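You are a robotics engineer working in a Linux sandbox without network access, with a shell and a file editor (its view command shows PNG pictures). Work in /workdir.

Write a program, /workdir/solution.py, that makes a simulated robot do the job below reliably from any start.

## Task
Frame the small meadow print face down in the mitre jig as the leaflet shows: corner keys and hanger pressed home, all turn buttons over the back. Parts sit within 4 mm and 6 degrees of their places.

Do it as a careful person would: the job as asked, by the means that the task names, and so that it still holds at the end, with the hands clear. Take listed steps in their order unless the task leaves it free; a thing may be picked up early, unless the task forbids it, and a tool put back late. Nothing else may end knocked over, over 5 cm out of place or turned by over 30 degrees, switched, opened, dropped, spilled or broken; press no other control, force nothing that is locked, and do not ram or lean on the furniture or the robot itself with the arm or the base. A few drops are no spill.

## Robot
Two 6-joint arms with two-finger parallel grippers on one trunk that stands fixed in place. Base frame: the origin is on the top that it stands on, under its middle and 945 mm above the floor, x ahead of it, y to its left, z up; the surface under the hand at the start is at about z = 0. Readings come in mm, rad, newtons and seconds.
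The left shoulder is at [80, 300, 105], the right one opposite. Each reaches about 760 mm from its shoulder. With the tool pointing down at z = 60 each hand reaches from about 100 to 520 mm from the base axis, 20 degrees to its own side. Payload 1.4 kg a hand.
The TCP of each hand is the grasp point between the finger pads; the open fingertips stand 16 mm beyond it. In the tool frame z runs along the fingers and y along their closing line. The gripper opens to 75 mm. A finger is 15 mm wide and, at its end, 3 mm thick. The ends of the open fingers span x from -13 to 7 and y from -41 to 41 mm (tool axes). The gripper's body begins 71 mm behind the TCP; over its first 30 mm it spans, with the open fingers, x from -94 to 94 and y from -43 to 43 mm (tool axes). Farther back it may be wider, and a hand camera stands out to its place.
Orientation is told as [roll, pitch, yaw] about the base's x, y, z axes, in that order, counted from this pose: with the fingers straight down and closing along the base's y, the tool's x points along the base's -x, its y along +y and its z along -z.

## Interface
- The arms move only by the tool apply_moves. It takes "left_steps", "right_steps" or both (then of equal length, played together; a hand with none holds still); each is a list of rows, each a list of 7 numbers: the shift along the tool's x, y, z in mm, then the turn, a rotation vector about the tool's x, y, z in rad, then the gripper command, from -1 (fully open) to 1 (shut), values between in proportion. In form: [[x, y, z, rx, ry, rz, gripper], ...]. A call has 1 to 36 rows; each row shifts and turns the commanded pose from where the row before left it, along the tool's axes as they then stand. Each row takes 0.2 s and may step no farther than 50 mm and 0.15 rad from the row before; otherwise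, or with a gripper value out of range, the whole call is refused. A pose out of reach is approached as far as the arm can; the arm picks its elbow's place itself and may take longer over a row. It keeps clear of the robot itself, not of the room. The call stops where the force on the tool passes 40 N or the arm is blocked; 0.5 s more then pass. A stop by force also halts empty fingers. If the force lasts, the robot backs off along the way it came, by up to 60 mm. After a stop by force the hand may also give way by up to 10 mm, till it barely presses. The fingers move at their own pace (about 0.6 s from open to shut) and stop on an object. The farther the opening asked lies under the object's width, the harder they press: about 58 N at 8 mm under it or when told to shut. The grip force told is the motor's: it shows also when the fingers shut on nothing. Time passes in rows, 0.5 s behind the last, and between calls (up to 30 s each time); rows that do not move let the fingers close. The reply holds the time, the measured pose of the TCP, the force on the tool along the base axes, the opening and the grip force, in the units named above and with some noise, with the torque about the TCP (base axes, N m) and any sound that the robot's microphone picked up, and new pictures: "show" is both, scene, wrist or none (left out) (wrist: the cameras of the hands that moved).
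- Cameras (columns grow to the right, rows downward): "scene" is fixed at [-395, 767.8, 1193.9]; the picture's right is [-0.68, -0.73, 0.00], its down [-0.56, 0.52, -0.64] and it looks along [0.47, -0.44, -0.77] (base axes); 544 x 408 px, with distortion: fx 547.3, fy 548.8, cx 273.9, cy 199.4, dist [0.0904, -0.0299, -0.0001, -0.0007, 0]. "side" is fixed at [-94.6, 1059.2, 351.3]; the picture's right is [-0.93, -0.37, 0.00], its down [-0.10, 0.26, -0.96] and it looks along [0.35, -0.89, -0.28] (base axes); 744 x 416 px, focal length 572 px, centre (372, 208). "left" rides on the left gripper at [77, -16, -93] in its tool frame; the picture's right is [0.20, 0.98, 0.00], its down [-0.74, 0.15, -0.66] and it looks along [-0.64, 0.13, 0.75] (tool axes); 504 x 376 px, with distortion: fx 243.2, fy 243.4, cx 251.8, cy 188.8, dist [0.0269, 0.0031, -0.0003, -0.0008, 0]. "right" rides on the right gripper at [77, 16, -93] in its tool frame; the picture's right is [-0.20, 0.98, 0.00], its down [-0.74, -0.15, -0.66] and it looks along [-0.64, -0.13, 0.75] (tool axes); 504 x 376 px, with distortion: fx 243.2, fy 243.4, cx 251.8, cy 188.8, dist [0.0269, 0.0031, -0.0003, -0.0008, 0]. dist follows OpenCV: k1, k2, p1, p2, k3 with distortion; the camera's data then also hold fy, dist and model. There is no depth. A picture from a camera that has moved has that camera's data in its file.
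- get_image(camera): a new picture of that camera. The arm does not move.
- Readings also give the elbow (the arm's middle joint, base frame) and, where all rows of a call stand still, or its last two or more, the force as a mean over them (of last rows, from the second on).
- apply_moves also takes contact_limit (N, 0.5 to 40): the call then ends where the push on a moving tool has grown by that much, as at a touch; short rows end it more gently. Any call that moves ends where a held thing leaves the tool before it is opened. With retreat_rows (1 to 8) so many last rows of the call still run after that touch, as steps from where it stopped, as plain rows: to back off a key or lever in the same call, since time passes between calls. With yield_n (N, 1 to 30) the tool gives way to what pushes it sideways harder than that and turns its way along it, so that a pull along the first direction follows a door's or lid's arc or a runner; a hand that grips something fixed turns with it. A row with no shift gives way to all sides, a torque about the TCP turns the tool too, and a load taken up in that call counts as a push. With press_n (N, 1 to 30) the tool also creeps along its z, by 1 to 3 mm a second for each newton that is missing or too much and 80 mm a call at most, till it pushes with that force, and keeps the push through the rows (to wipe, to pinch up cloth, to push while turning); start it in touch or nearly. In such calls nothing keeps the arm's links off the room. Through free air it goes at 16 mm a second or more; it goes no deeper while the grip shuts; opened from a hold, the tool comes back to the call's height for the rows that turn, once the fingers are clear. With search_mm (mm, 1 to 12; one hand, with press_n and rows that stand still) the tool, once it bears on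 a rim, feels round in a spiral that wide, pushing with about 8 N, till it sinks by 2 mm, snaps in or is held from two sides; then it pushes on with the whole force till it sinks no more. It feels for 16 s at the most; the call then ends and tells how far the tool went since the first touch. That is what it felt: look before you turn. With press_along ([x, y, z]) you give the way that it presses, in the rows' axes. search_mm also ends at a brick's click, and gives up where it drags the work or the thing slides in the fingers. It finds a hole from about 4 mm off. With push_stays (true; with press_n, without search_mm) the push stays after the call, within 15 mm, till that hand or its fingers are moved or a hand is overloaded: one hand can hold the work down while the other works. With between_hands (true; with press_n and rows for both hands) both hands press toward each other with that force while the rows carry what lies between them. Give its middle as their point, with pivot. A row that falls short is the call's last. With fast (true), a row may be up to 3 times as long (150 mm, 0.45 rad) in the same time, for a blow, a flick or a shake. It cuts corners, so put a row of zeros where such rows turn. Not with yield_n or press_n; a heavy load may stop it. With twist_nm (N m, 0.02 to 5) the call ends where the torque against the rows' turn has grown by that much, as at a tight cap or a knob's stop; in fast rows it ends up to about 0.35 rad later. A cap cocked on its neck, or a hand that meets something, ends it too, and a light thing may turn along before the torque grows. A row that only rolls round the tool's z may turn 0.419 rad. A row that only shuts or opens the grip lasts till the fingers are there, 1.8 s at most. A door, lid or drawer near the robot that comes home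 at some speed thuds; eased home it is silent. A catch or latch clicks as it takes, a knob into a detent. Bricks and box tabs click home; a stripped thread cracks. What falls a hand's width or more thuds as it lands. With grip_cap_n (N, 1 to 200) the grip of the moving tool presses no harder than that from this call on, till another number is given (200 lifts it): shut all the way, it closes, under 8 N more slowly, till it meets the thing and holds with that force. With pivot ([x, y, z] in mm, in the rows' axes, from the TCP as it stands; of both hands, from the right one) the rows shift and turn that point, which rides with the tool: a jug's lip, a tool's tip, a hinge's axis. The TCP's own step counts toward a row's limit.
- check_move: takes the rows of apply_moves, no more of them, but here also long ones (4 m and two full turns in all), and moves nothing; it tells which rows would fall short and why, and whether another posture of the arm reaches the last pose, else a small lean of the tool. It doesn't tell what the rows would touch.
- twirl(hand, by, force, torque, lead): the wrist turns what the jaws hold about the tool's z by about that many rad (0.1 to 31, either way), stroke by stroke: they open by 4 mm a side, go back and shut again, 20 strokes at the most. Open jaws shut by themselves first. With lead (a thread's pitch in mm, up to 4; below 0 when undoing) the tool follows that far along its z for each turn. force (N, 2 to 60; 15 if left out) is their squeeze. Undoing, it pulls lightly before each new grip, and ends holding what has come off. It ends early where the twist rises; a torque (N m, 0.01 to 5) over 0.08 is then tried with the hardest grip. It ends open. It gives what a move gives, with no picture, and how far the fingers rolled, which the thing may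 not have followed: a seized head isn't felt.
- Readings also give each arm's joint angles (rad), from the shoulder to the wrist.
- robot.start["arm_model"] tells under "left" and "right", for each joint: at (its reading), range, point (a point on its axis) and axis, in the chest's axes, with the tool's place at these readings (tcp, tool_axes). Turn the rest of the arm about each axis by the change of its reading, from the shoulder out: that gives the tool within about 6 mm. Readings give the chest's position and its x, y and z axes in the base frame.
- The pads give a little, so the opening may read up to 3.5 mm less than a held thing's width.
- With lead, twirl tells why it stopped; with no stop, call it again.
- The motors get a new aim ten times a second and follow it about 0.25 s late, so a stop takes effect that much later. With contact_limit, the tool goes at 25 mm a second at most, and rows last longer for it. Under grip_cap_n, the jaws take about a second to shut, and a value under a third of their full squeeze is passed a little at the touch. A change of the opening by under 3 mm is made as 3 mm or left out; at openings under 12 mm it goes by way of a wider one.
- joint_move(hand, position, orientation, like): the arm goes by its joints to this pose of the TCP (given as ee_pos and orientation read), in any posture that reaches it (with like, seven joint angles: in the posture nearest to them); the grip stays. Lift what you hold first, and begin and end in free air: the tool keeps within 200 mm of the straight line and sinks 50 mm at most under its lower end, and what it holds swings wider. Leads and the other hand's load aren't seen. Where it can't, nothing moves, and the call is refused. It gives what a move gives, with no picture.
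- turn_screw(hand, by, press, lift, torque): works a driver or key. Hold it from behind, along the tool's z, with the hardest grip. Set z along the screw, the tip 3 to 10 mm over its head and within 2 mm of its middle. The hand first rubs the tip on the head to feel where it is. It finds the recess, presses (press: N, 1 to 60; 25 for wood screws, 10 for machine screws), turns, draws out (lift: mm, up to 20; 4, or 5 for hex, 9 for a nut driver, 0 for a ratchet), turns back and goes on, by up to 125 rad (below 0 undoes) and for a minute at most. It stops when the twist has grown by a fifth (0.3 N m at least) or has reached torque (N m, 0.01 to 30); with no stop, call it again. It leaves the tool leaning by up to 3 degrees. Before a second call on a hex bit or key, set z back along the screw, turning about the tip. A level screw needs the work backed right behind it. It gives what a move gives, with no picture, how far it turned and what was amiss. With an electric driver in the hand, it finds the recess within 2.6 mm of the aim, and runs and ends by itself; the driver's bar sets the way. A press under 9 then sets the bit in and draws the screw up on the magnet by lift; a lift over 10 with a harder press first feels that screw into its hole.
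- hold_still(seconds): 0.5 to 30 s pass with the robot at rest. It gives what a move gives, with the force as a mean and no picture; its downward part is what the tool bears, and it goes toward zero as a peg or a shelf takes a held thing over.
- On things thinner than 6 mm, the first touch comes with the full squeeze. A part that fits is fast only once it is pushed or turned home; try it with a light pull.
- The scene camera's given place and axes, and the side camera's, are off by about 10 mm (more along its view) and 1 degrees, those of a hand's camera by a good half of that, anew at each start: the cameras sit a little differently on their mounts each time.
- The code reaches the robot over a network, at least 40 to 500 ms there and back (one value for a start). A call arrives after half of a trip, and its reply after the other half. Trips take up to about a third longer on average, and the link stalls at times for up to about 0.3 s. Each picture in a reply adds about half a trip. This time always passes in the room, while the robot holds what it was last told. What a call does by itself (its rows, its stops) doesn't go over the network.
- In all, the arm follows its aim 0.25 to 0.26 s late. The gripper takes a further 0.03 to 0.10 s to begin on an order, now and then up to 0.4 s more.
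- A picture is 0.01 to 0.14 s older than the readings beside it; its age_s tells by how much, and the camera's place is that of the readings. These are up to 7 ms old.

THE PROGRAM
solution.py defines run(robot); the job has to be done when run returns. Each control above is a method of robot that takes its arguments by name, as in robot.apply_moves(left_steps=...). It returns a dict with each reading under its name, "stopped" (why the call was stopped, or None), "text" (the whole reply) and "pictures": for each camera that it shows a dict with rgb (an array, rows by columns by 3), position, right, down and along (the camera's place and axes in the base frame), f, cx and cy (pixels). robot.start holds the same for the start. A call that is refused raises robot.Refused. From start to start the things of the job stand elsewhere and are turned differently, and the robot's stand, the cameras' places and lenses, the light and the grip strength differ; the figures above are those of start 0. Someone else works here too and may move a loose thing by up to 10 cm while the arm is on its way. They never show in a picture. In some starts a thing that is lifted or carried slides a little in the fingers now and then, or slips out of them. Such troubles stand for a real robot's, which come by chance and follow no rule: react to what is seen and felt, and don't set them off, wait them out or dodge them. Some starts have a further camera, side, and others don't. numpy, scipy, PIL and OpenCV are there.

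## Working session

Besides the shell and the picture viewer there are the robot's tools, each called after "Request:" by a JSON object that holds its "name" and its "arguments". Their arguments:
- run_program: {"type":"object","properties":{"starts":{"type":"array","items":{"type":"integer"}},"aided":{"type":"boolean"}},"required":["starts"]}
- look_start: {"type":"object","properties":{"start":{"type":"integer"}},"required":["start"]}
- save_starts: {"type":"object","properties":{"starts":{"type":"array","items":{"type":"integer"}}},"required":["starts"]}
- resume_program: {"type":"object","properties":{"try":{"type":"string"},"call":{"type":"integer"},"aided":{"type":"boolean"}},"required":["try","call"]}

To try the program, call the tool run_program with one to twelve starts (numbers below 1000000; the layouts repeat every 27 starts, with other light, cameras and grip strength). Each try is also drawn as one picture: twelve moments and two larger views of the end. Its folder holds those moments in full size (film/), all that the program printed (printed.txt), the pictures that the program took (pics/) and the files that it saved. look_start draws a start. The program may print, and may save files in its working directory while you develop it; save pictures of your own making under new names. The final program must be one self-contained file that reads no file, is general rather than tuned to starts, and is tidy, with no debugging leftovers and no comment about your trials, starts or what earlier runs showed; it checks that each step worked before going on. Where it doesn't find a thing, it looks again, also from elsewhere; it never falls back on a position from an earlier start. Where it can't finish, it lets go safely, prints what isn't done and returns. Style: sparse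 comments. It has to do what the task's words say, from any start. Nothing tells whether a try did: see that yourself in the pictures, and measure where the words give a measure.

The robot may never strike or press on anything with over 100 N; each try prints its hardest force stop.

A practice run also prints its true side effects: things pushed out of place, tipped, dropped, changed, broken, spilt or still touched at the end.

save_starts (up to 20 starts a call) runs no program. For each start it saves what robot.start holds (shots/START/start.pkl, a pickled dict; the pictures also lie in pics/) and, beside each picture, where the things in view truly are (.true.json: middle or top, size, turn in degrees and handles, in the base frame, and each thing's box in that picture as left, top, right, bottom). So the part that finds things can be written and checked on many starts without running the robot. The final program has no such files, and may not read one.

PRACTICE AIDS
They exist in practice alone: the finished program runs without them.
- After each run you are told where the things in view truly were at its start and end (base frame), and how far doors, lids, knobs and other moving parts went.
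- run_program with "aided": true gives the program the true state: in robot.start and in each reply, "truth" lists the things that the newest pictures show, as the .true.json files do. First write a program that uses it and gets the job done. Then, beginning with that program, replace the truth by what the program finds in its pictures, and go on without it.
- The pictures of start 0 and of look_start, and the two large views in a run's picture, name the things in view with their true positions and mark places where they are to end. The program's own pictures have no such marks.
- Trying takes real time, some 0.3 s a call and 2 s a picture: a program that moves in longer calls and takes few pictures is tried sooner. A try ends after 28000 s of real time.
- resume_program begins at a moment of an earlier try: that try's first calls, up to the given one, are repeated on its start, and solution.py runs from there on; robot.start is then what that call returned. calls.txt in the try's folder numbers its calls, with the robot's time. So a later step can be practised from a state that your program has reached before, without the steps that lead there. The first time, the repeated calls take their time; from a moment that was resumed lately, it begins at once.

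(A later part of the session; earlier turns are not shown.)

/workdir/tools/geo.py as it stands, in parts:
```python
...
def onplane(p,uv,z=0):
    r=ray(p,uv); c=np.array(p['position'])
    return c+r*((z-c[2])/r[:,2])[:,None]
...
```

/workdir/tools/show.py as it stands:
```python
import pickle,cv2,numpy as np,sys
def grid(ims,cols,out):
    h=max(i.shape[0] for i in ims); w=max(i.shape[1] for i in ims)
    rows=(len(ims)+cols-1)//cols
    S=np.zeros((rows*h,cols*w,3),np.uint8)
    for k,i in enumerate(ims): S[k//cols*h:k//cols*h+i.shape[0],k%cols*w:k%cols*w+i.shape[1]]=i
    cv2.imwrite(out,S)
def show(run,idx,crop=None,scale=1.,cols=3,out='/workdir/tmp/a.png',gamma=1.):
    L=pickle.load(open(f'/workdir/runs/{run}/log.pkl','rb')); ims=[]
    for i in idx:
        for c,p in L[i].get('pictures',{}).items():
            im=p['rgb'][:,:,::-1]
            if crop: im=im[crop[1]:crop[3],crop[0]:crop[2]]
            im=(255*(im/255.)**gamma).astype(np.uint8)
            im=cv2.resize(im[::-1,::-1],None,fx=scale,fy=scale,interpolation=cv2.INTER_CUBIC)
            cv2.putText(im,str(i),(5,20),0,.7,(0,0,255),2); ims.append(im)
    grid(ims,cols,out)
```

Request:
{"name": "run_program", "arguments": {"starts": [4,3,31], "aided": true}}

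```text
start 4: the program ran to its end; ended at 162 s after 67 calls; force stops 0; side effects: none; picture: runs/006_start4/film.png
truly, at the start (base frame, mm): long walnut moulding middle [283.0, 107.0, 11.0], turned -167.0 degrees; short walnut moulding middle [359.0, 297.0, 11.0], turned 0.0 degrees; long walnut moulding middle [323.0, 399.0, 11.0], turned -27.0 degrees; short walnut moulding middle [333.0, 209.0, 11.0], turned -161.0 degrees; acrylic glazing middle [440.0, -385.0, 70.0], turned 0.0 degrees; window mount middle [440.0, -457.0, 70.0], turned 0.0 degrees; small meadow print middle [440.0, -349.0, 70.0], turned 0.0 degrees; foam filler sheet middle [440.0, -422.0, 70.0], turned 0.0 degrees; hardboard back middle [440.0, -497.0, 70.0], turned 0.0 degrees; dovetail key middle [309.0, -443.0, 8.0], turned 95.0 degrees; dovetail key middle [283.0, -283.0, 8.0], turned 89.0 degrees; dovetail key middle [174.0, -334.0, 8.0], turned 98.0 degrees; dovetail key middle [297.0, -593.0, 8.0], turned -50.0 degrees; press-on hanger middle [124.0, -475.0, 5.0], turned 156.0 degrees; third turn button middle [369.0, 299.0, 26.0], turned to 0.0 degrees (shut 0.0, open 110.0); fifth turn button middle [368.0, 378.0, 26.0], turned to 0.0 degrees (shut 0.0, open 110.0)
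truly, at the end (base frame, mm): long walnut moulding middle [283.0, 107.0, 11.0], turned -167.0 degrees; short walnut moulding middle [359.0, 297.0, 11.0], turned 0.0 degrees; long walnut moulding middle [323.0, 399.0, 11.0], turned -27.0 degrees; short walnut moulding middle [333.0, 209.0, 11.0], turned -161.0 degrees; acrylic glazing middle [440.0, -385.0, 70.0], turned 0.0 degrees; window mount middle [440.0, -457.0, 70.0], turned 0.0 degrees; small meadow print middle [440.0, -349.0, 70.0], turned 0.0 degrees; foam filler sheet middle [440.0, -422.0, 70.0], turned 0.0 degrees; hardboard back middle [440.0, -497.0, 70.0], turned 0.0 degrees; dovetail key middle [309.0, -443.0, 8.0], turned 95.0 degrees; dovetail key middle [283.0, -283.0, 8.0], turned 89.0 degrees; dovetail key middle [174.0, -334.0, 8.0], turned 98.0 degrees; dovetail key middle [297.0, -593.0, 8.0], turned -50.0 degrees; press-on hanger middle [124.0, -475.0, 5.0], turned 156.0 degrees; fourth turn button middle [298.0, 414.0, 26.0], turned to 0.0 degrees (shut 0.0, open 110.0); third turn button middle [369.0, 299.0, 26.0], turned to 0.0 degrees (shut 0.0, open 110.0)
truly, parts that move: third turn button turns from 0 (shut) to 110 (open) degrees: 0 at the start, 0 to 0 on the way, 0 at the end; fifth turn button turns from 0 (shut) to 110 (open) degrees: 0 at the start, 0 to 0 on the way, 0 at the end; fourth turn button turns from 0 (shut) to 110 (open) degrees: 0 at the start, 0 to 0 on the way, 0 at the end; first turn button turns from 0 (shut) to 110 (open) degrees: 0 at the start, 0 to 0 on the way, 0 at the end; second turn button turns from 0 (shut) to 110 (open) degrees: 0 at the start, 0 to 0 on the way, 0 at the end
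 0.3  0.9 -2.5] open 75.2 None []
47 t 116.6 left cmd [308.37 -11.68 124.45] err [-4.47  3.48 -0.75] rot [0.75 0.47 0.34] F [-3.7  2.1 -1.9] open 75.2 None []
48 t 118.3 left cmd [263.45 -42.42  79.57] err [ 0.65  0.52 -2.57] rot [ 0.37  0.81 -0.53] F [ 2.7 -2.7  1.2] open 75.2 None []
49 t 121.4 left cmd [308.12 -26.39 134.76] err [-1.02 -0.11  1.94] rot [-0.3  -0.7   0.06] F [-2.5  2.9 -3.4] open 75.2 None []
50 t 124.5 left cmd [ 272.25 -101.44   91.38] err [-0.65  1.64  3.72] rot [-0.77  0.23  0.67] F [-0.7  3.2 -0.9] open 75.2 None []
51 t 126.7 left cmd [239.78  -5.74 162.3 ] err [-0.88 -0.76 -0.9 ] rot [ 0.98 -0.45 -0.35] F [ 0.6 -3.6  2. ] open 75.2 None []
52 t 128.4 left cmd [317.49 -21.25 106.79] err [0.11 0.45 3.11] rot [-0.52 -0.76  0.3 ] F [-3.4  2.9 -1.8] open 75.2 None []
53 t 130.3 left cmd [237.13 -30.41  94.06] err [-0.93  1.01 -2.96] rot [ 0.68  0.91 -0.29] F [ 2.  -6.1  0.5] open 75.2 None []
54 t 132.2 left cmd [224.85   6.65 147.42] err [ 0.25  0.85 -2.62] rot [0.72 0.66 0.26] F [ 0.5 -3.6  1.3] open 75.2 None []
55 t 135.3 left cmd [268.08 -54.67 100.4 ] err [0.62 0.37 2.9 ] rot [-0.3  -0.84 -0.58] F [-2.4  5.4 -1.1] open 75.2 None []
56 t 137.6 left cmd [288.59 -67.59 118.04] err [0.01 0.39 2.16] rot [-0.81 -0.    0.61] F [-1.4  2.4 -1. ] open 75.2 None []
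57 t 139.3 left cmd [243.09 -25.76 113.08] err [-0.29  1.66 -2.98] rot [ 0.69  0.68 -0.34] F [ 1.4 -4.1  1.7] open 75.2 None []
58 t 142.2 left cmd [255.35 -44.48 124.92] err [-1.15  1.28 -3.62] rot [ 0.89  0.09 -0.47] F [-1.1 -0.4 -1.3] open 75.2 None []
59 t 143.9 left cmd [247.39  -8.78 184.17] err [-1.69  0.48 -0.27] rot [-0.31 -0.7  -0.31] F [-4.1  2.1 -3.1] open 75.2 None []
60 t 146.2 left cmd [324.31 -10.78 113.92] err [-5.01  3.28  2.48] rot [ 0.66 -0.17  0.3 ] F [-5.2  3.4 -1.7] open 75.2 None []
61 t 149.3 left cmd [259.74 -21.02 108.22] err [-1.14  0.82 -3.82] rot [0.38 0.81 0.26] F [ 1.3 -3.1  0.7] open 75.2 None []
62 t 152.4 left cmd [261.29 -15.   164.01] err [ 0.01 -0.2   1.19] rot [-0.24 -0.97 -0.67] F [ 0.5  0.2 -0.6] open 75.2 None []
63 t 154.7 left cmd [212.97 -39.07 180.03] err [-0.57  0.57 -3.43] rot [ 0.81  0.76 -0.27] F [ 2.4 -3.   2.3] open 75.2 None []
64 t 156.8 left cmd [210.62 -46.25 117.26] err [-0.82  0.55 -2.96] rot [ 0.63  0.53 -0.41] F [ 1.8 -2.5  1.4] open 75.2 None []
65 t 161.3 left cmd [230. 330. 200.] err [ 1.3  0.5 -4.6] rot [0.38 0.41 0.42] F [-0.1 -1.6 -2.6] open 75.2 None []
dict_keys(['stopped', 'text', 'taken', 'truth', 'pictures'])

start 3: the program ran to its end; ended at 170 s after 67 calls; force stops 0; side effects: none; picture: runs/006_start3/film.png
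truly, at the start (base frame, mm): long walnut moulding middle [334.0, 416.0, 11.0], turned -10.0 degrees; short walnut moulding middle [303.0, 492.0, 11.0], turned 3.0 degrees; long walnut moulding middle [348.0, 594.0, 11.0], turned -27.0 degrees; short walnut moulding middle [252.0, 339.0, 11.0], turned -178.0 degrees; acrylic glazing middle [436.0, -223.0, 70.0], turned 0.0 degrees; window mount middle [436.0, -295.0, 70.0], turned 0.0 degrees; small meadow print middle [436.0, -187.0, 70.0], turned 0.0 degrees; foam filler sheet middle [436.0, -260.0, 70.0], turned 0.0 degrees; hardboard back middle [435.0, -334.0, 70.0], turned 0.0 degrees; dovetail key middle [383.0, -390.0, 8.0], turned -86.0 degrees; dovetail key middle [333.0, -74.0, 8.0], turned -151.0 degrees; dovetail key middle [196.0, -358.0, 8.0], turned -151.0 degrees; dovetail key middle [404.0, -50.0, 8.0], turned 144.0 degrees; press-on hanger middle [152.0, -269.0, 5.0], turned -74.0 degrees; second turn button middle [383.0, 409.0, 26.0], turned to 0.0 degrees (shut 0.0, open 110.0); first turn button middle [305.0, 423.0, 26.0], turned to 0.0 degrees (shut 0.0, open 110.0)
truly, at the end (base frame, mm): long walnut moulding middle [334.0, 416.0, 11.0], turned -10.0 degrees; short walnut moulding middle [303.0, 492.0, 11.0], turned 3.0 degrees; long walnut moulding middle [348.0, 594.0, 11.0], turned -27.0 degrees; short walnut moulding middle [252.0, 339.0, 11.0], turned -178.0 degrees; acrylic glazing middle [436.0, -223.0, 70.0], turned 0.0 degrees; window mount middle [436.0, -295.0, 70.0], turned 0.0 degrees; small meadow print middle [436.0, -187.0, 70.0], turned 0.0 degrees; foam filler sheet middle [436.0, -260.0, 70.0], turned 0.0 degrees; hardboard back middle [435.0, -334.0, 70.0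], turned 0.0 degrees; dovetail key middle [383.0, -390.0, 8.0], turned -86.0 degrees; dovetail key middle [333.0, -74.0, 8.0], turned -151.0 degrees; dovetail key middle [196.0, -358.0, 8.0], turned -151.0 degrees; dovetail key middle [404.0, -50.0, 8.0], turned 144.0 degrees; press-on hanger middle [152.0, -269.0, 5.0], turned -74.0 degrees; sixth turn button middle [241.0, 336.0, 26.0], turned to 0.0 degrees (shut 0.0, open 110.0); first turn button middle [305.0, 423.0, 26.0], turned to 0.0 degrees (shut 0.0, open 110.0)
truly, parts that move: second turn button turns from 0 (shut) to 110 (open) degrees: 0 at the start, 0 to 0 on the way, 0 at the end; first turn button turns from 0 (shut) to 110 (open) degrees: 0 at the start, 0 to 0 on the way, 0 at the end; sixth turn button turns from 0 (shut) to 110 (open) degrees: 0 at the start, 0 to 0 on the way, 0 at the end
 -2.6] open 75.0 None []
47 t 121.4 left cmd [296.69 146.65 106.14] err [ 1.01 -0.45 -0.54] rot [0.63 0.49 0.23] F [ 2.  -0.5  1.5] open 75.0 None []
48 t 123.5 left cmd [239.68 185.19 121.98] err [ 3.22  0.31 -0.38] rot [ 0.41 -0.43  0.37] F [ 2.5 -0.2  0.6] open 75.0 None []
49 t 126.2 left cmd [280.64 129.77  75.44] err [-6.24  1.83 -2.74] rot [-0.18  0.87 -0.48] F [-2.1  2.1 -1.1] open 75.0 None []
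50 t 129.7 left cmd [297.51 145.11 115.74] err [-1.51  0.89 -1.94] rot [ 0.29 -0.45  0.27] F [-3.4 -0.1 -1.3] open 75.0 None []
51 t 131.6 left cmd [274.25 190.34 151.2 ] err [ 1.45 -0.74 -3.9 ] rot [ 0.78 -0.25 -0.94] F [ 1.6 -0.6 -0.7] open 75.0 None []
52 t 134.9 left cmd [231.77 203.69 138.44] err [-1.37 -1.49  0.46] rot [-0.38  0.65  0.52] F [ 2.1 -0.2  1.3] open 75.0 None []
53 t 137.2 left cmd [230.01 153.08 140.08] err [-0.61 -0.18 -3.28] rot [-0.36  0.66 -0.11] F [-0.5  3.4 -2.6] open 75.0 None []
54 t 139.6 left cmd [290.98 111.58  93.67] err [-0.68  0.32  0.23] rot [ 0.2  -0.77  0.22] F [-3.5  4.3 -2. ] open 75.0 None []
55 t 143.1 left cmd [271.25 129.97  93.7 ] err [-1.25 -2.77 -2.8 ] rot [ 0.22  1.32 -0.72] F [ 1.8 -3.2  0.8] open 75.0 None []
56 t 145.6 left cmd [281.37 132.88 179.98] err [ 0.23 -0.18 -5.78] rot [ 0.7   0.23 -0.61] F [ 1.3 -1.5 -0.2] open 75.0 None []
57 t 148.7 left cmd [289.14 168.34 129.34] err [-0.64 -0.84 -1.34] rot [-0.23 -0.18  0.53] F [-3.5  2.2 -2.3] open 75.0 None []
58 t 151.4 left cmd [273.82 127.8   75.64] err [ 0.18 -1.   -0.74] rot [ 0.07  0.65 -0.72] F [2.7 0.1 0.7] open 75.0 None []
59 t 154.9 left cmd [205.4  169.99 132.01] err [ 0.   -2.89 -2.61] rot [-0.64  0.3   0.18] F [ 1.1 -0.2 -0.6] open 75.0 None []
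60 t 158.0 left cmd [208.45 126.62 112.53] err [-2.45 -1.52 -2.93] rot [-0.23  0.34 -0.63] F [-0.9  2.9 -2.7] open 75.0 None []
61 t 159.7 left cmd [225.25 146.98 172.84] err [-0.45 -0.38 -4.44] rot [ 0.68 -0.26  0.15] F [-0.1 -2.3 -1.9] open 75.0 None []
62 t 162.4 left cmd [277.8  179.53 121.25] err [ 0.3  -0.53 -0.45] rot [ 0.9   0.12 -0.36] F [ 1.4 -0.3  0.6] open 75.0 None []
63 t 164.6 left cmd [249.66 119.04 113.52] err [-1.16 -0.14 -2.92] rot [-0.55  0.12 -0.49] F [-1.4  1.4 -2.1] open 75.0 None []
64 t 166.5 left cmd [182.08 118.33 151.22] err [ 1.72 -6.53  2.08] rot [-1.   -0.1  -0.95] F [ 2.3 -0.2  1.1] open 75.0 None []
65 t 169.3 left cmd [230. 330. 200.] err [ 0.1  0.1 -3.2] rot [0.38 0.23 0.42] F [-1.4 -0.8 -3.3] open 75.0 None []
dict_keys(['stopped', 'text', 'taken', 'truth', 'pictures'])

start 31: the program ran to its end; ended at 174 s after 67 calls; force stops 0; side effects: none; picture: runs/006_start31/film.png
truly, at the start (base frame, mm): long walnut moulding middle [283.0, 107.0, 11.0], turned -167.0 degrees; short walnut moulding middle [359.0, 297.0, 11.0], turned 0.0 degrees; long walnut moulding middle [323.0, 399.0, 11.0], turned -27.0 degrees; short walnut moulding middle [333.0, 209.0, 11.0], turned -161.0 degrees; acrylic glazing middle [440.0, -385.0, 70.0], turned 0.0 degrees; window mount middle [440.0, -457.0, 70.0], turned 0.0 degrees; small meadow print middle [440.0, -350.0, 70.0], turned 0.0 degrees; foam filler sheet middle [440.0, -422.0, 70.0], turned 0.0 degrees; hardboard back middle [440.0, -497.0, 70.0], turned 0.0 degrees; dovetail key middle [309.0, -443.0, 8.0], turned 95.0 degrees; dovetail key middle [283.0, -283.0, 8.0], turned 89.0 degrees; dovetail key middle [174.0, -334.0, 8.0], turned 98.0 degrees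; dovetail key middle [297.0, -593.0, 8.0], turned -50.0 degrees; press-on hanger middle [124.0, -475.0, 5.0], turned 156.0 degrees; third turn button middle [369.0, 299.0, 26.0], turned to 0.0 degrees (shut 0.0, open 110.0); fifth turn button middle [368.0, 378.0, 26.0], turned to 0.0 degrees (shut 0.0, open 110.0)
truly, at the end (base frame, mm): long walnut moulding middle [283.0, 107.0, 11.0], turned -167.0 degrees; short walnut moulding middle [359.0, 297.0, 11.0], turned 0.0 degrees; long walnut moulding middle [323.0, 399.0, 11.0], turned -27.0 degrees; short walnut moulding middle [333.0, 209.0, 11.0], turned -161.0 degrees; acrylic glazing middle [440.0, -385.0, 70.0], turned 0.0 degrees; window mount middle [440.0, -457.0, 70.0], turned 0.0 degrees; small meadow print middle [440.0, -350.0, 70.0], turned 0.0 degrees; foam filler sheet middle [440.0, -422.0, 70.0], turned 0.0 degrees; hardboard back middle [440.0, -497.0, 70.0], turned 0.0 degrees; dovetail key middle [309.0, -443.0, 8.0], turned 95.0 degrees; dovetail key middle [283.0, -283.0, 8.0], turned 89.0 degrees; dovetail key middle [174.0, -334.0, 8.0], turned 98.0 degrees; dovetail key middle [297.0, -593.0, 8.0], turned -50.0 degrees; press-on hanger middle [124.0, -475.0, 5.0], turned 156.0 degrees; fourth turn button middle [298.0, 414.0, 26.0], turned to 0.0 degrees (shut 0.0, open 110.0); third turn button middle [369.0, 299.0, 26.0], turned to 0.0 degrees (shut 0.0, open 110.0)
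truly, parts that move: third turn button turns from 0 (shut) to 110 (open) degrees: 0 at the start, 0 to 0 on the way, 0 at the end; fifth turn button turns from 0 (shut) to 110 (open) degrees: 0 at the start, 0 to 0 on the way, 0 at the end; fourth turn button turns from 0 (shut) to 110 (open) degrees: 0 at the start, 0 to 0 on the way, 0 at the end; first turn button turns from 0 (shut) to 110 (open) degrees: 0 at the start, 0 to 0 on the way, 0 at the end; second turn button turns from 0 (shut) to 110 (open) degrees: 0 at the start, 0 to 0 on the way, 0 at the end
5 -0.7 -1.8] open 74.9 None []
47 t 125.5 left cmd [308.37 -11.68 124.45] err [-4.57  3.18 -0.75] rot [ 0.64 -0.05  0.12] F [-3.5  2.5 -0.5] open 74.9 None []
48 t 127.4 left cmd [263.45 -42.42  79.57] err [-0.65 -1.18 -3.77] rot [ 0.52  0.63 -0.25] F [ 2.7 -4.1  1.2] open 74.9 None []
49 t 130.8 left cmd [308.12 -26.39 134.76] err [-0.92 -0.01  1.74] rot [-0.4  -0.82  0.32] F [-3.3  3.3 -2.5] open 74.9 None []
50 t 134.1 left cmd [ 272.25 -101.44   91.38] err [0.05 2.14 1.72] rot [-0.73  0.27  0.46] F [0.4 2.  0.8] open 74.9 None []
51 t 136.4 left cmd [239.78  -5.74 162.3 ] err [ 0.72 -0.76 -2.  ] rot [ 0.86 -0.19 -0.42] F [ 1.  -4.3  2.4] open 74.9 None []
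52 t 138.3 left cmd [317.49 -21.25 106.79] err [-0.09  1.05  2.11] rot [-0.35 -0.95  0.33] F [-2.4  3.9 -2.2] open 74.9 None []
53 t 140.4 left cmd [237.13 -30.41  94.06] err [-0.33  1.51 -4.26] rot [ 0.77  0.77 -0.4 ] F [ 1.1 -3.1  0.5] open 74.9 None []
54 t 142.5 left cmd [224.85   6.65 147.42] err [-0.05  0.95 -2.02] rot [0.44 0.61 0.34] F [ 0.3 -3.6  2.3] open 74.9 None []
55 t 145.8 left cmd [268.08 -54.67 100.4 ] err [ 0.82 -0.23  1.4 ] rot [-0.41 -1.07 -0.79] F [-2.7  4.8 -2.1] open 74.9 None []
56 t 148.4 left cmd [288.59 -67.59 118.04] err [-0.39  0.49  2.46] rot [-0.98  0.11  0.44] F [-2.2  4.6 -1.9] open 74.9 None []
57 t 150.3 left cmd [243.09 -25.76 113.08] err [-0.19  0.86 -3.88] rot [ 0.72  0.76 -0.29] F [ 1.9 -4.8  2.7] open 74.9 None []
58 t 153.3 left cmd [255.35 -44.48 124.92] err [ 0.05  0.38 -3.22] rot [ 0.94 -0.08 -0.51] F [-1.  -0.7  0.2] open 74.9 None []
59 t 155.2 left cmd [247.39  -8.78 184.17] err [ 0.21  1.08 -0.47] rot [-0.19 -0.87 -0.32] F [-5.1  4.9 -3.7] open 74.9 None []
60 t 157.7 left cmd [324.31 -10.78 113.92] err [-5.11  2.08  2.48] rot [0.45 0.18 0.02] F [-6.1  3.8 -1.8] open 74.9 None []
61 t 161.0 left cmd [259.74 -21.02 108.22] err [ 0.56  1.22 -3.02] rot [0.46 0.66 0.46] F [ 0.9 -3.3  1.3] open 74.9 None []
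62 t 164.3 left cmd [261.29 -15.   164.01] err [-0.19  0.3   0.99] rot [-0.27 -1.02 -0.56] F [-3.6  3.6 -3. ] open 74.9 None []
63 t 166.8 left cmd [212.97 -39.07 180.03] err [ 0.33  0.57 -2.53] rot [ 0.48  0.93 -0.18] F [ 2.9 -3.9  2.8] open 74.9 None []
64 t 169.1 left cmd [210.62 -46.25 117.26] err [-1.12 -0.45 -1.86] rot [ 0.63  0.45 -0.42] F [ 0.7 -3.3  1.2] open 74.9 None []
65 t 173.8 left cmd [230. 330. 200.] err [ 1.6  1.2 -4.2] rot [0.38 0.29 0.42] F [ 1.6 -1.  -2.7] open 74.9 None []
dict_keys(['stopped', 'text', 'taken', 'truth', 'pictures'])
```

View /workdir/tmp/a.png

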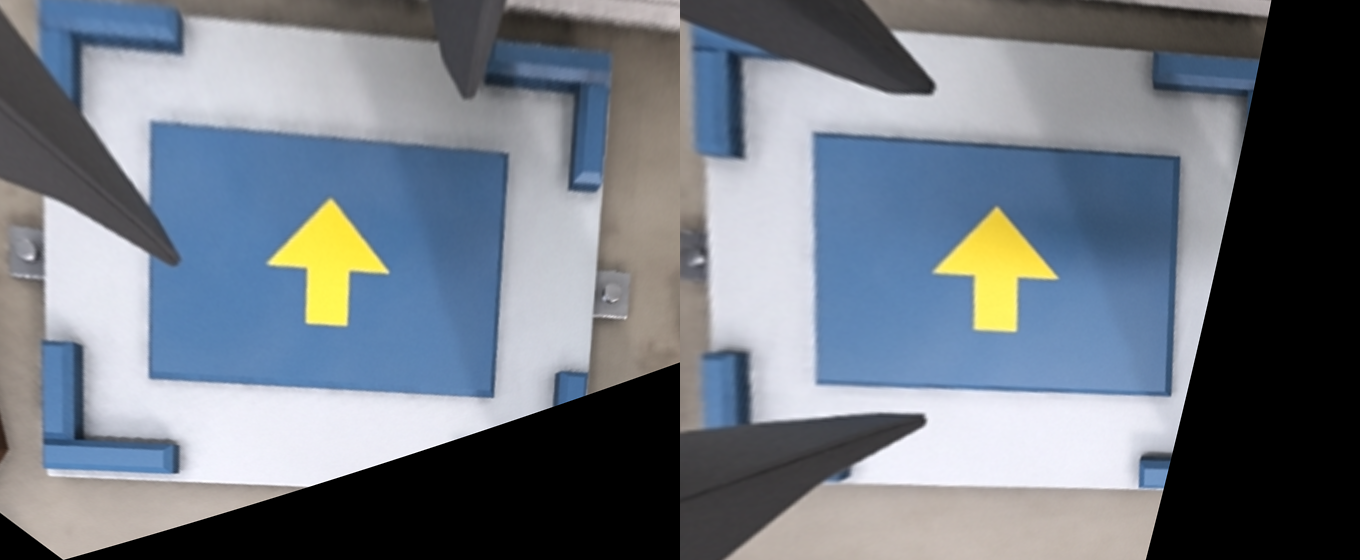

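```bash
ls /workdir/runs
```

```text
002_start1
004_start4
005_start4
006_start3
006_start31
006_start4
```

```bash
cd /workdir; python3 - <<'E'
import sys; sys.path.insert(0,'/workdir/tools')
from geo import *; from show import grid
L=pickle.load(open('/workdir/runs/005_start4/log.pkl','rb'))
def crop(i,x,y,w=130,h=110,s=5,c='right'):
    im=L[i]['pictures'][c]['rgb'][y:y+h,x:x+w,::-1][::-1,::-1]
    im=(255*(im/255.)**.8).astype(np.uint8)
    return cv2.resize(im,None,fx=s,fy=s,interpolation=cv2.INTER_LANCZOS4)
grid([crop(25,150,50),crop(26,195,75),crop(24,200,90),crop(20,330,140),crop(20,200,45),crop(17,175,80),crop(11,170,50,c='left'),crop(8,280,10,c='left'),crop(8,130,40,c='left')],3,'/workdir/tmp/a.png')
E
```

```text
(no output)
```

View /workdir/tmp/a.png

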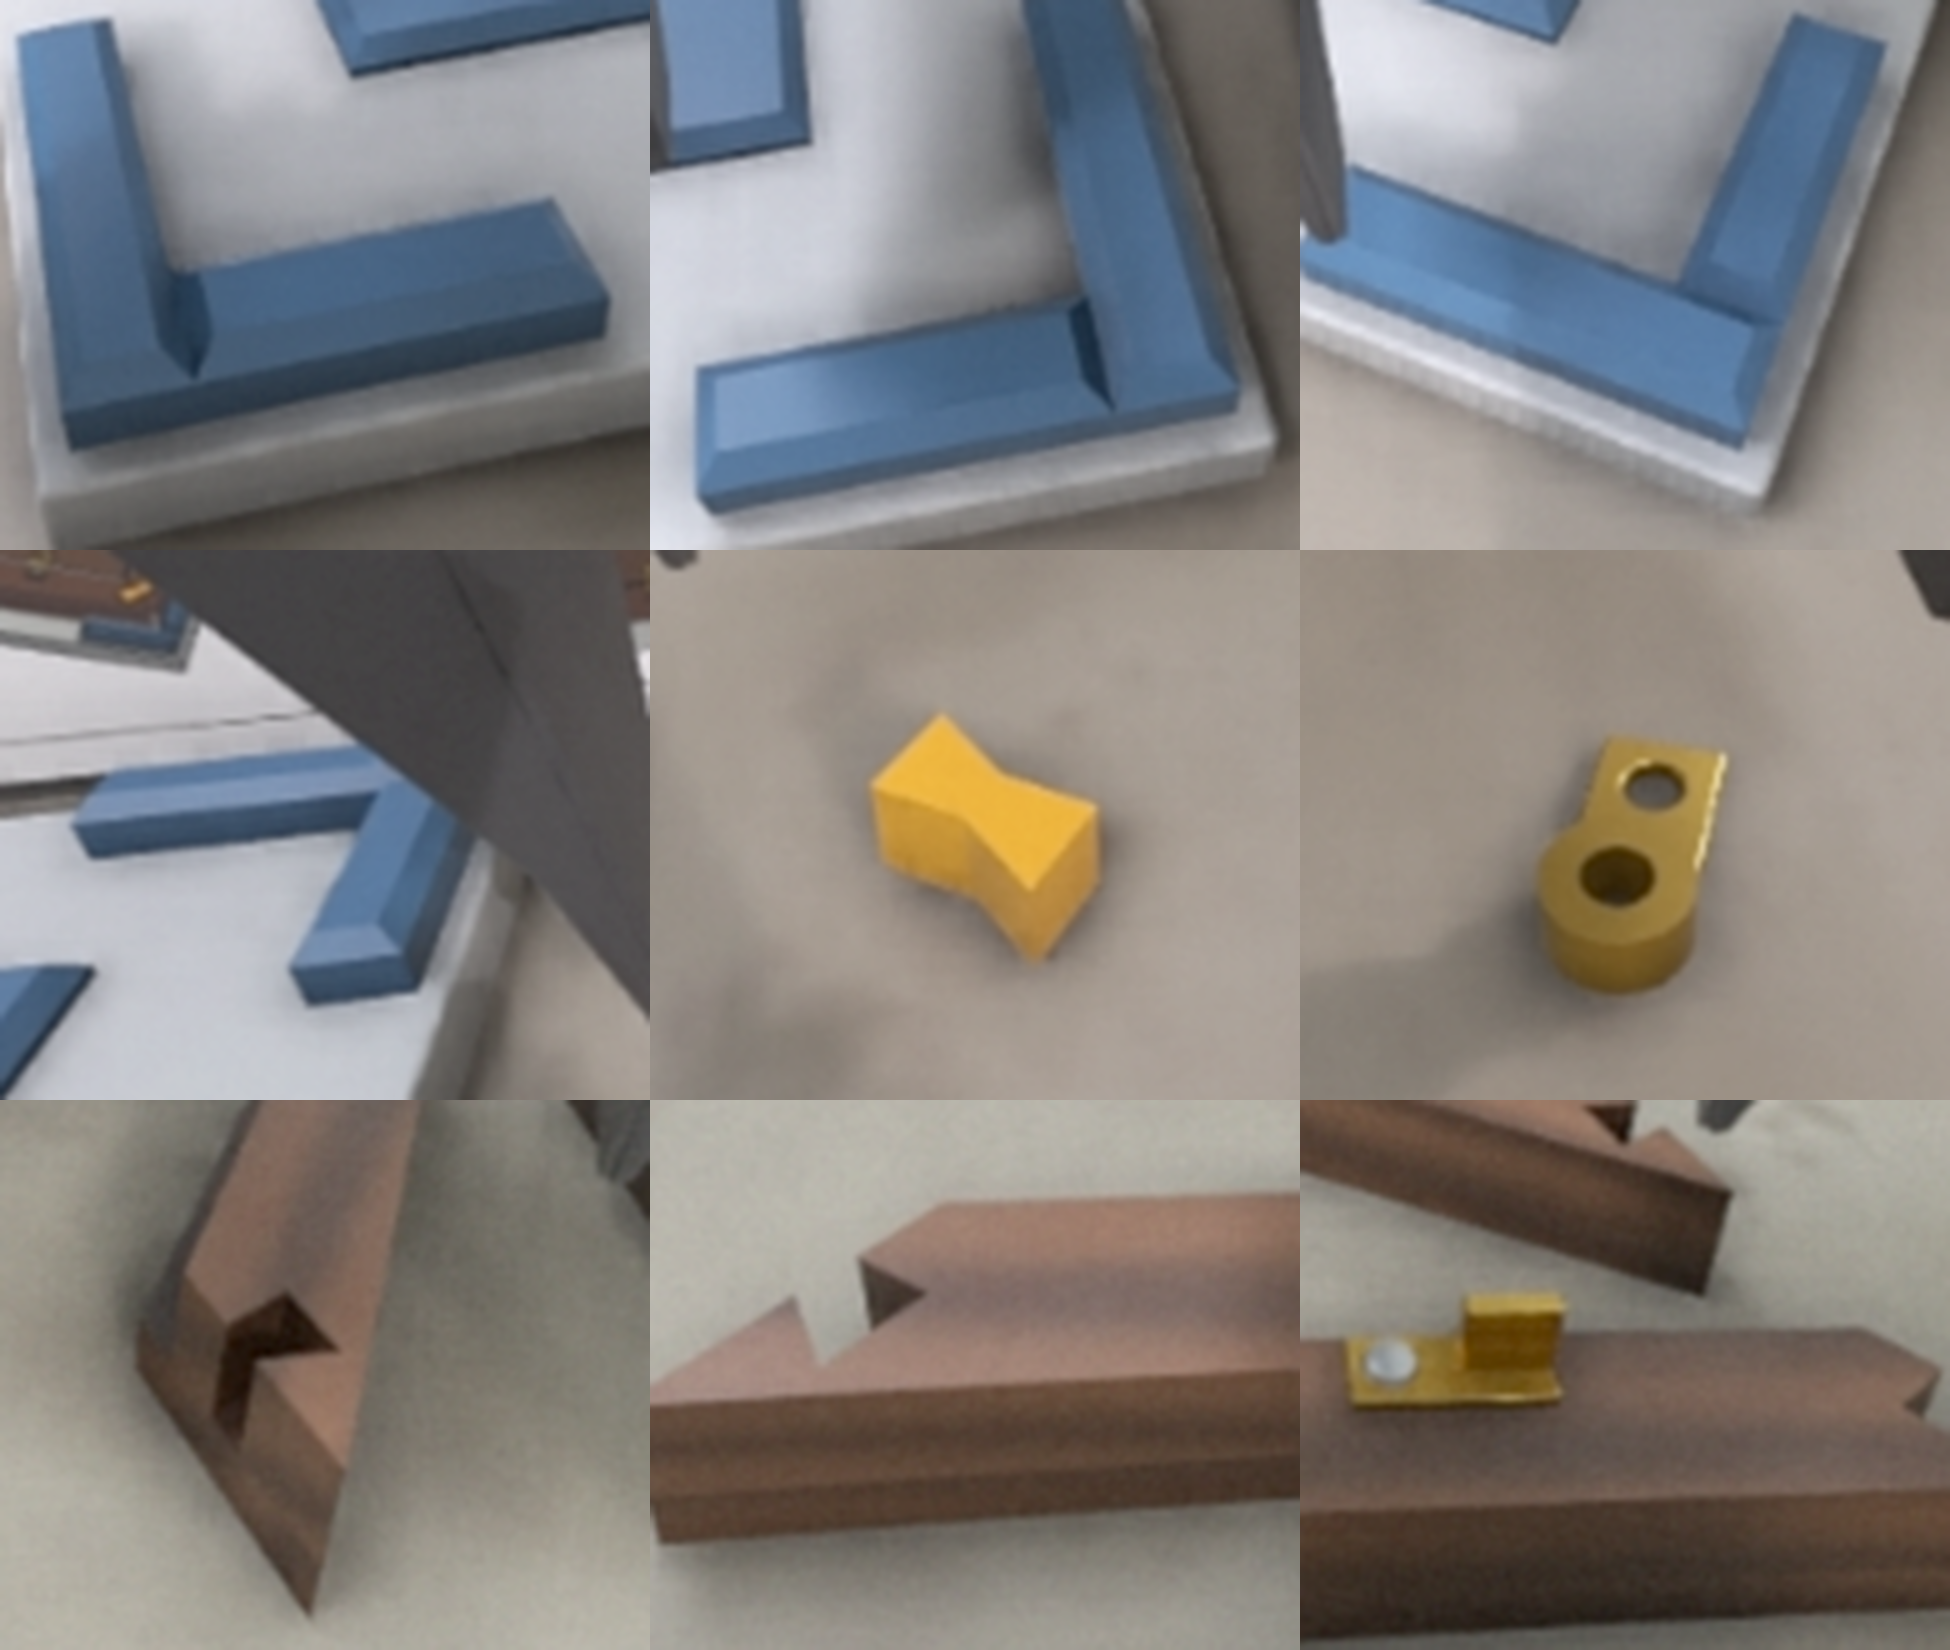

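```bash
cd /workdir; cat > dev/vis0.py <<'E'
import numpy as np, cv2, pickle
from scipy.spatial import ConvexHull
from scipy.spatial.transform import Rotation as Rot
np.set_printoptions(precision=2, suppress=True, linewidth=170)
def rv(v): return Rot.from_rotvec(v).as_matrix()
def vr(R): return Rot.from_matrix(R).as_rotvec()
def pose(p=(0,0,0), R=np.eye(3)):
    T=np.eye(4); T[:3,:3]=R; T[:3,3]=p; return T
def inv(T): return pose(-T[:3,:3].T@T[:3,3],T[:3,:3].T)
def app(T,X): return np.asarray(X)@T[:3,:3].T+T[:3,3]
def twist(v): return pose(v[:3],rv(v[3:]))
def ramp(x,a,b): return np.clip((x-a)/(b-a),0,1)
class Pic:
    def __init__(s,d):
        s.rgb=d['rgb']; s.im=d['rgb'].astype(np.float32)
        s.f=np.array([d['f'],d.get('fy',d['f'])]); s.c=np.array([d['cx'],d['cy']]); s.k=np.array(d.get('dist',np.zeros(5)),float)
        s.T=pose(d['position'],Rot.from_matrix(np.array([d['right'],d['down'],d['along']]).T).as_matrix())
        b=cv2.GaussianBlur(s.im,(0,0),.7)+4; r,g,bl=np.log(b).transpose(2,0,1)
        s.maps={'blue':ramp(bl-r,.22,.4),'yellow':ramp(g-bl,.45,.7)*ramp(g,4.1,4.5),'wood':ramp(r-g,.12,.25)*ramp(g-bl,.6,.45)}
        s.maps['dark']=ramp(b.max(2),110,90)*ramp(np.abs(r-bl),.25,.15)
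    def px(s,X):
        x,y=X[...,0]/X[...,2],X[...,1]/X[...,2]; r=x*x+y*y; k=s.k; g=1+r*(k[0]+r*(k[1]+r*k[4]))
        return np.stack([x*g+2*k[2]*x*y+k[3]*(r+2*x*x),y*g+k[2]*(r+2*y*y)+2*k[3]*x*y],-1)*s.f+s.c
    def ray(s,uv):
        uv=np.asarray(uv,float); X=np.concatenate([(uv-s.c)/s.f,np.ones(uv.shape[:-1]+(1,))],-1)
        for _ in range(4): X[...,:2]+=(uv-s.px(X))/s.f
        return X
def grab(im,uv):
    sh=uv.shape[:-1]; uv=uv.reshape(sh[0],-1,2).astype(np.float32)
    return cv2.remap(im,uv[...,0],uv[...,1],cv2.INTER_LINEAR,borderMode=cv2.BORDER_REPLICATE).reshape(sh+im.shape[2:])
def loft(*rings):
    rings=[np.array(r,float) for r in rings]
    E=[(r[i-1],r[i]) for r in rings for i in range(len(r))]+[(a[i],b[i]) for a,b in zip(rings,rings[1:]) for i in range(len(a))]
    return np.array(E),np.vstack(rings)
def ring(P,z): return [(x,y,z) for x,y in P]
def rect(x0,x1,y0,y1,c=0):
    x0,x1=sorted((x0,x1)); y0,y1=sorted((y0,y1))
    return [(x0+c,y0+c),(x1-c,y0+c),(x1-c,y1-c),(x0+c,y1-c)]
def hull(V):
    e=ConvexHull(V).equations; return e[np.unique(e.round(4),axis=0,return_index=True)[1]]
def cast(H,o,D,grow=0):
    n=-(H[:,:3]@o+H[:,3]-grow); d=D@H[:,:3].T
    t=n/np.where(abs(d)<1e-9,1e-9,d)
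    a=np.where(d<0,t,-np.inf).max(-1); b=np.where(d>=0,t,np.inf).min(-1)
    return np.where((a<b)&(a>0),a,np.inf)
def samples(pic,T,E,M,solids,gap=3.):
    """T: object->camera. solids: (hull, material)."""
    A=app(T,E); A[...,2]=np.maximum(A[...,2],20); L=np.linalg.norm(pic.px(A[:,1])-pic.px(A[:,0]),axis=1)
    n=np.minimum(((L-3)/gap).astype(int)+(L>4),150).clip(0); i=np.repeat(np.arange(len(E)),n)
    t=np.concatenate([(np.arange(k)+.5)/k*(1-3/l)+1.5/l for k,l in zip(n,L) if k])
    X=E[i,0]+(E[i,1]-E[i,0])*t[:,None]; C=app(T,X); uv=pic.px(C)
    d=pic.px(app(T,X+(E[i,1]-E[i,0])*1e-3))-uv; d/=np.linalg.norm(d,axis=1)[:,None]; N=d[:,::-1]*[1,-1]
    h,w=pic.im.shape[:2]; ok=(C[:,2]>20)&(uv>4).all(1)&(uv<[w-5,h-5]).all(1)&(abs(C[:,:2])<1.3*C[:,2:]).all(1)
    i,t,X,uv,N=i[ok],t[ok],X[ok],uv[ok],N[ok]
    o=inv(T)[:3,3]; D=X-o; l=np.linalg.norm(D,axis=1)
    ok=np.ones(len(i),bool)
    for H,m in solids: ok&=cast(H,o,D/l[:,None],-.03)>l-.3
    i,t,uv,N=i[ok],t[ok],uv[ok],N[ok]
    names=np.array([m for H,m in solids]+['none']); side=[]
    for k in (-1,1,-3,3):
        D=pic.ray(uv+k*.3*N*(1 if abs(k)==1 else 2.5))@T[:3,:3]
        side.append(names[np.argmin([cast(H,o,D) for H,m in solids]+[np.full(len(D),1e9)],0)])
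    m=M[i]; a,b=side[0]==m,side[1]==m
    ok=(a!=b)&((side[2]==m)==a)&((side[3]==m)==b)
    N=N*np.where(a,1,-1)[:,None]
    return i[ok],t[ok],uv[ok],N[ok]
def search(pic,uv,N,M,r):
    ks=np.arange(-r-3,r+3.01,.5); P=uv[:,None]+ks[None,:,None]*N[:,None]; Tn=N[:,None,::-1]*[1,-1]
    c=(grab(pic.im,P)+grab(pic.im,P+Tn)+grab(pic.im,P-Tn))/3
    g=np.linalg.norm(c[:,8:-4]-c[:,4:-8],axis=2)
    m=np.zeros(P.shape[:2],np.float32)
    for name in set(M): m[M==name]=grab(pic.maps[name],P[M==name])
    dk=grab(pic.maps['dark'],P)
    s=np.sqrt(g)*np.clip(m[:,2:-10]-m[:,11:-1],0,1)*np.exp(-.5*(ks[6:-6]/r)**2)*(dk[:,12:]<.5)
    peak=np.zeros_like(s,bool); peak[:,1:-1]=(g[:,1:-1]>=g[:,2:])&(g[:,1:-1]>g[:,:-2])
    k=(s*peak).argmax(1); j=np.arange(len(k)); ok=((s*peak)[j,k]>1.5); k=k.clip(1,g.shape[1]-2)
    a,b,c=g[j,k-1],g[j,k],g[j,k+1]; off=ks[6:-6][k]+.25*(a-c)/np.minimum(a-2*b+c,-1e-6)
    return ok,uv+off[:,None]*N
def gn(fun,x,c,prior=None,iters=4,eps=1e-4):
    for _ in range(iters):
        r=fun(x); J=np.stack([(fun(x+e*eps)-r)/eps for e in np.eye(len(x))],1); w=1/(1+(r/c)**2)
        H=J.T@(J*w[:,None]); b=J.T@(w*r)
        if prior is not None: H=H+np.diag(1/prior**2); b=b+x/prior**2
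        x=x-np.linalg.solve(H,b)
    return x,fun(x),H
def draw(pic,T,E,scale=2,pts=None,box=None,solids=None):
    im=cv2.resize(pic.rgb[:,:,::-1],None,fx=scale,fy=scale,interpolation=cv2.INTER_CUBIC)
    for e in E:
        X=e[0]+(e[1]-e[0])*np.linspace(0,1,max(3,int(np.linalg.norm(e[1]-e[0])*scale/4)))[:,None]; C=app(T,X); ok=C[:,2]>20
        if solids:
            o=inv(T)[:3,3]; D=X-o; l=np.linalg.norm(D,axis=1)
            for H,m in solids: ok&=cast(H,o,D/l[:,None],-.03)>l-.3
        for u in (pic.px(C[ok])+.5)*scale-.5:
            if 0<=u[0]<im.shape[1]-1 and 0<=u[1]<im.shape[0]-1: im[int(u[1]+.5),int(u[0]+.5)]=(0,255,0)
    if pts is not None:
        for u in (pts+.5)*scale-.5: cv2.circle(im,(int(u[0]+.5),int(u[1]+.5)),1,(0,0,255),-1)
    return im
E
cat > dev/jigcal.py <<'E'
import sys; sys.path[:0]=['/workdir/dev','/workdir/tools']
from vis0 import *
from show import grid
names='px py ph pv pc fx fy fw fh fc lx ly tip neck tail hw sw'.split()
P0=np.array([58,84,4,1.5,2.5,89.5,115,14,9,3,47,47,30,-3,-30,28,10.])
def jig(P,hulls=True):
    px,py,ph,pv,pc,fx,fy,fw,fh,fc,lx,ly,tip,neck,tail,hw,sw=P
    E=[];M=[];S=[]
    def add(e,V,m):
        E.extend(e); M.extend([m]*len(e))
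        if hulls and V is not None: S.append((hull(V),m))
    add(*loft(ring(rect(-px,px,-py,py),0),ring(rect(-px,px,-py,py),pv),ring(rect(-px,px,-py,py,pc),ph)),'blue')
    for a in(1,-1):
        for b in(1,-1):
            for r in [(a*fx,a*(fx+fw),b*(fy-ly),b*(fy+fw)),(a*(fx-lx),a*fx,b*fy,b*(fy+fw))]:
                add(*loft(ring(rect(*r),0),ring(rect(*r),fh-fc),ring(rect(*r,fc),fh)),'blue')
    A=[(tip,0),(neck,hw),(neck,sw),(tail,sw),(tail,-sw),(neck,-sw),(neck,-hw)]
    add(loft(ring(A,ph+.1))[0],None,'yellow')
    for Q in ([A[0],A[1],A[6]],A[2:6]): add([],loft(ring(Q,ph),ring(Q,ph+.1))[1],'yellow')
    return np.array(E),np.array(M),S
def fitjig(pic,T,model,rs=(12,8,5,3,2)):
    E,M,S=model
    for r in rs:
        i,t,uv,N=samples(pic,T,E,M,S); ok,q=search(pic,uv,N,M[i],r); i,t,N,q=i[ok],t[ok],N[ok],q[ok]
        X=E[i,0]+(E[i,1]-E[i,0])*t[:,None]
        x,res,H=gn(lambda x:((pic.px(app(T@twist(x),X))-q)*N).sum(1),np.zeros(6),r/4,np.array([9,9,9,.05,.05,.05]))
        T=T@twist(x)
    return T,i,t,N,q,res
def init(pic,J,model):
    T=inv(pic.T)@pose(J)
    m=(pic.maps['yellow']>.5).astype(np.uint8); n,lab,st,c=cv2.connectedComponentsWithStats(m)
    k=1+st[1:,4].argmax(); a=pic.ray(c[k]); a/=np.linalg.norm(a); b=app(T,[-3,0,4]); b/=np.linalg.norm(b)
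    return pose(R=rv(np.cross(b,a)))@T
if __name__=='__main__':
    V=[]
    for run,J in [('006_start4',[297,-70,12]),('006_start3',[292,140,12]),('006_start31',[297,-70,12])]:
        L=pickle.load(open(f'/workdir/runs/{run}/log.pkl','rb'))
        for k,r in enumerate(L[:-2]):
            for c,d in r['pictures'].items():
                pic=Pic(d); V.append([run,k,c,pic,init(pic,J,None)])
    P=P0.copy()
    for it in range(4):
        model=jig(P); A=np.zeros((len(P),len(P))); B=np.zeros(len(P)); dE=[(jig(P+e*.01,0)[0]-model[0])/.01 for e in np.eye(len(P))]; al=[]
        for v in V:
            pic=v[3]; T,i,t,N,q,res=fitjig(pic,v[4],model,(12,8,5,3) if it==0 else (5,3) if it==1 else (2,)); v[4]=T; v[5:]=[q,res]
            E=model[0]; X=E[i,0]+(E[i,1]-E[i,0])*t[:,None]; f=lambda T,X:((pic.px(app(T,X))-q)*N).sum(1)
            Jp=np.stack([(f(T@twist(e*1e-4),X)-res)/1e-4 for e in np.eye(6)]+[np.ones(len(res))*0],1)[:,:6]
            Js=np.stack([(f(T,X+(d[i,0]+(d[i,1]-d[i,0])*t[:,None])*.01)-res)/.01 for d in dE],1)
            w=1/(1+(res/(.5 if it>1 else 1.5))**2); sw=np.sqrt(w)[:,None]; Jp=Jp*sw; Js=Js*sw
            Js=Js-Jp@np.linalg.lstsq(Jp,Js,rcond=None)[0]; A+=Js.T@Js; B+=Js.T@(res*sw[:,0]); al.append(res)
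        W=np.eye(len(P))*1.; W[6,6]=1e8; u=np.zeros(len(P)); u[12]=u[14]=0
        P=P-np.linalg.solve(A+W,B); al=np.concatenate(al)
        print(it,len(al),np.median(abs(al)),al.mean(),dict(zip(names,P.round(2).tolist())),flush=True)
    pickle.dump((P,[(v[0],v[1],v[2],v[4],len(v[6]),np.median(abs(v[6]))) for v in V]),open('/workdir/tmp/jigcal.pkl','wb'))
    model=jig(P)
    grid([draw(v[3],v[4],model[0],2,solids=model[2])[:520] for v in V[3::45]],2,'/workdir/tmp/a.png')
E
time python3 dev/jigcal.py
```

```text
0 65161 0.28077942499370395 -0.05287925664221179 {'px': 58.61, 'py': 84.07, 'ph': 5.06, 'pv': 1.6, 'pc': 3.31, 'fx': 89.51, 'fy': 115.0, 'fw': 14.01, 'fh': 10.14, 'fc': 3.37, 'lx': 45.13, 'ly': 45.04, 'tip': 29.15, 'neck': -3.36, 'tail': -29.08, 'hw': 29.25, 'sw': 9.85}
1 63985 0.07789712142675302 0.0007337490280701365 {'px': 58.64, 'py': 84.08, 'ph': 5.13, 'pv': 1.59, 'pc': 3.36, 'fx': 89.48, 'fy': 115.0, 'fw': 14.05, 'fh': 10.17, 'fc': 3.39, 'lx': 44.98, 'ly': 44.95, 'tip': 29.11, 'neck': -3.39, 'tail': -29.06, 'hw': 29.32, 'sw': 9.85}
2 63466 0.07561028202767446 0.0005932849525741757 {'px': 58.62, 'py': 84.07, 'ph': 5.13, 'pv': 1.61, 'pc': 3.34, 'fx': 89.48, 'fy': 115.0, 'fw': 14.03, 'fh': 10.05, 'fc': 3.25, 'lx': 44.98, 'ly': 44.95, 'tip': 29.11, 'neck': -3.38, 'tail': -29.05, 'hw': 29.33, 'sw': 9.84}
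3 63469 0.07467586508994911 -0.0006304759019018061 {'px': 58.62, 'py': 84.07, 'ph': 5.13, 'pv': 1.61, 'pc': 3.33, 'fx': 89.48, 'fy': 115.0, 'fw': 14.04, 'fh': 10.02, 'fc': 3.22, 'lx': 44.98, 'ly': 44.95, 'tip': 29.11, 'neck': -3.38, 'tail': -29.04, 'hw': 29.33, 'sw': 9.85}
real	0m46.865s
user	0m51.947s
sys	0m1.951s
```

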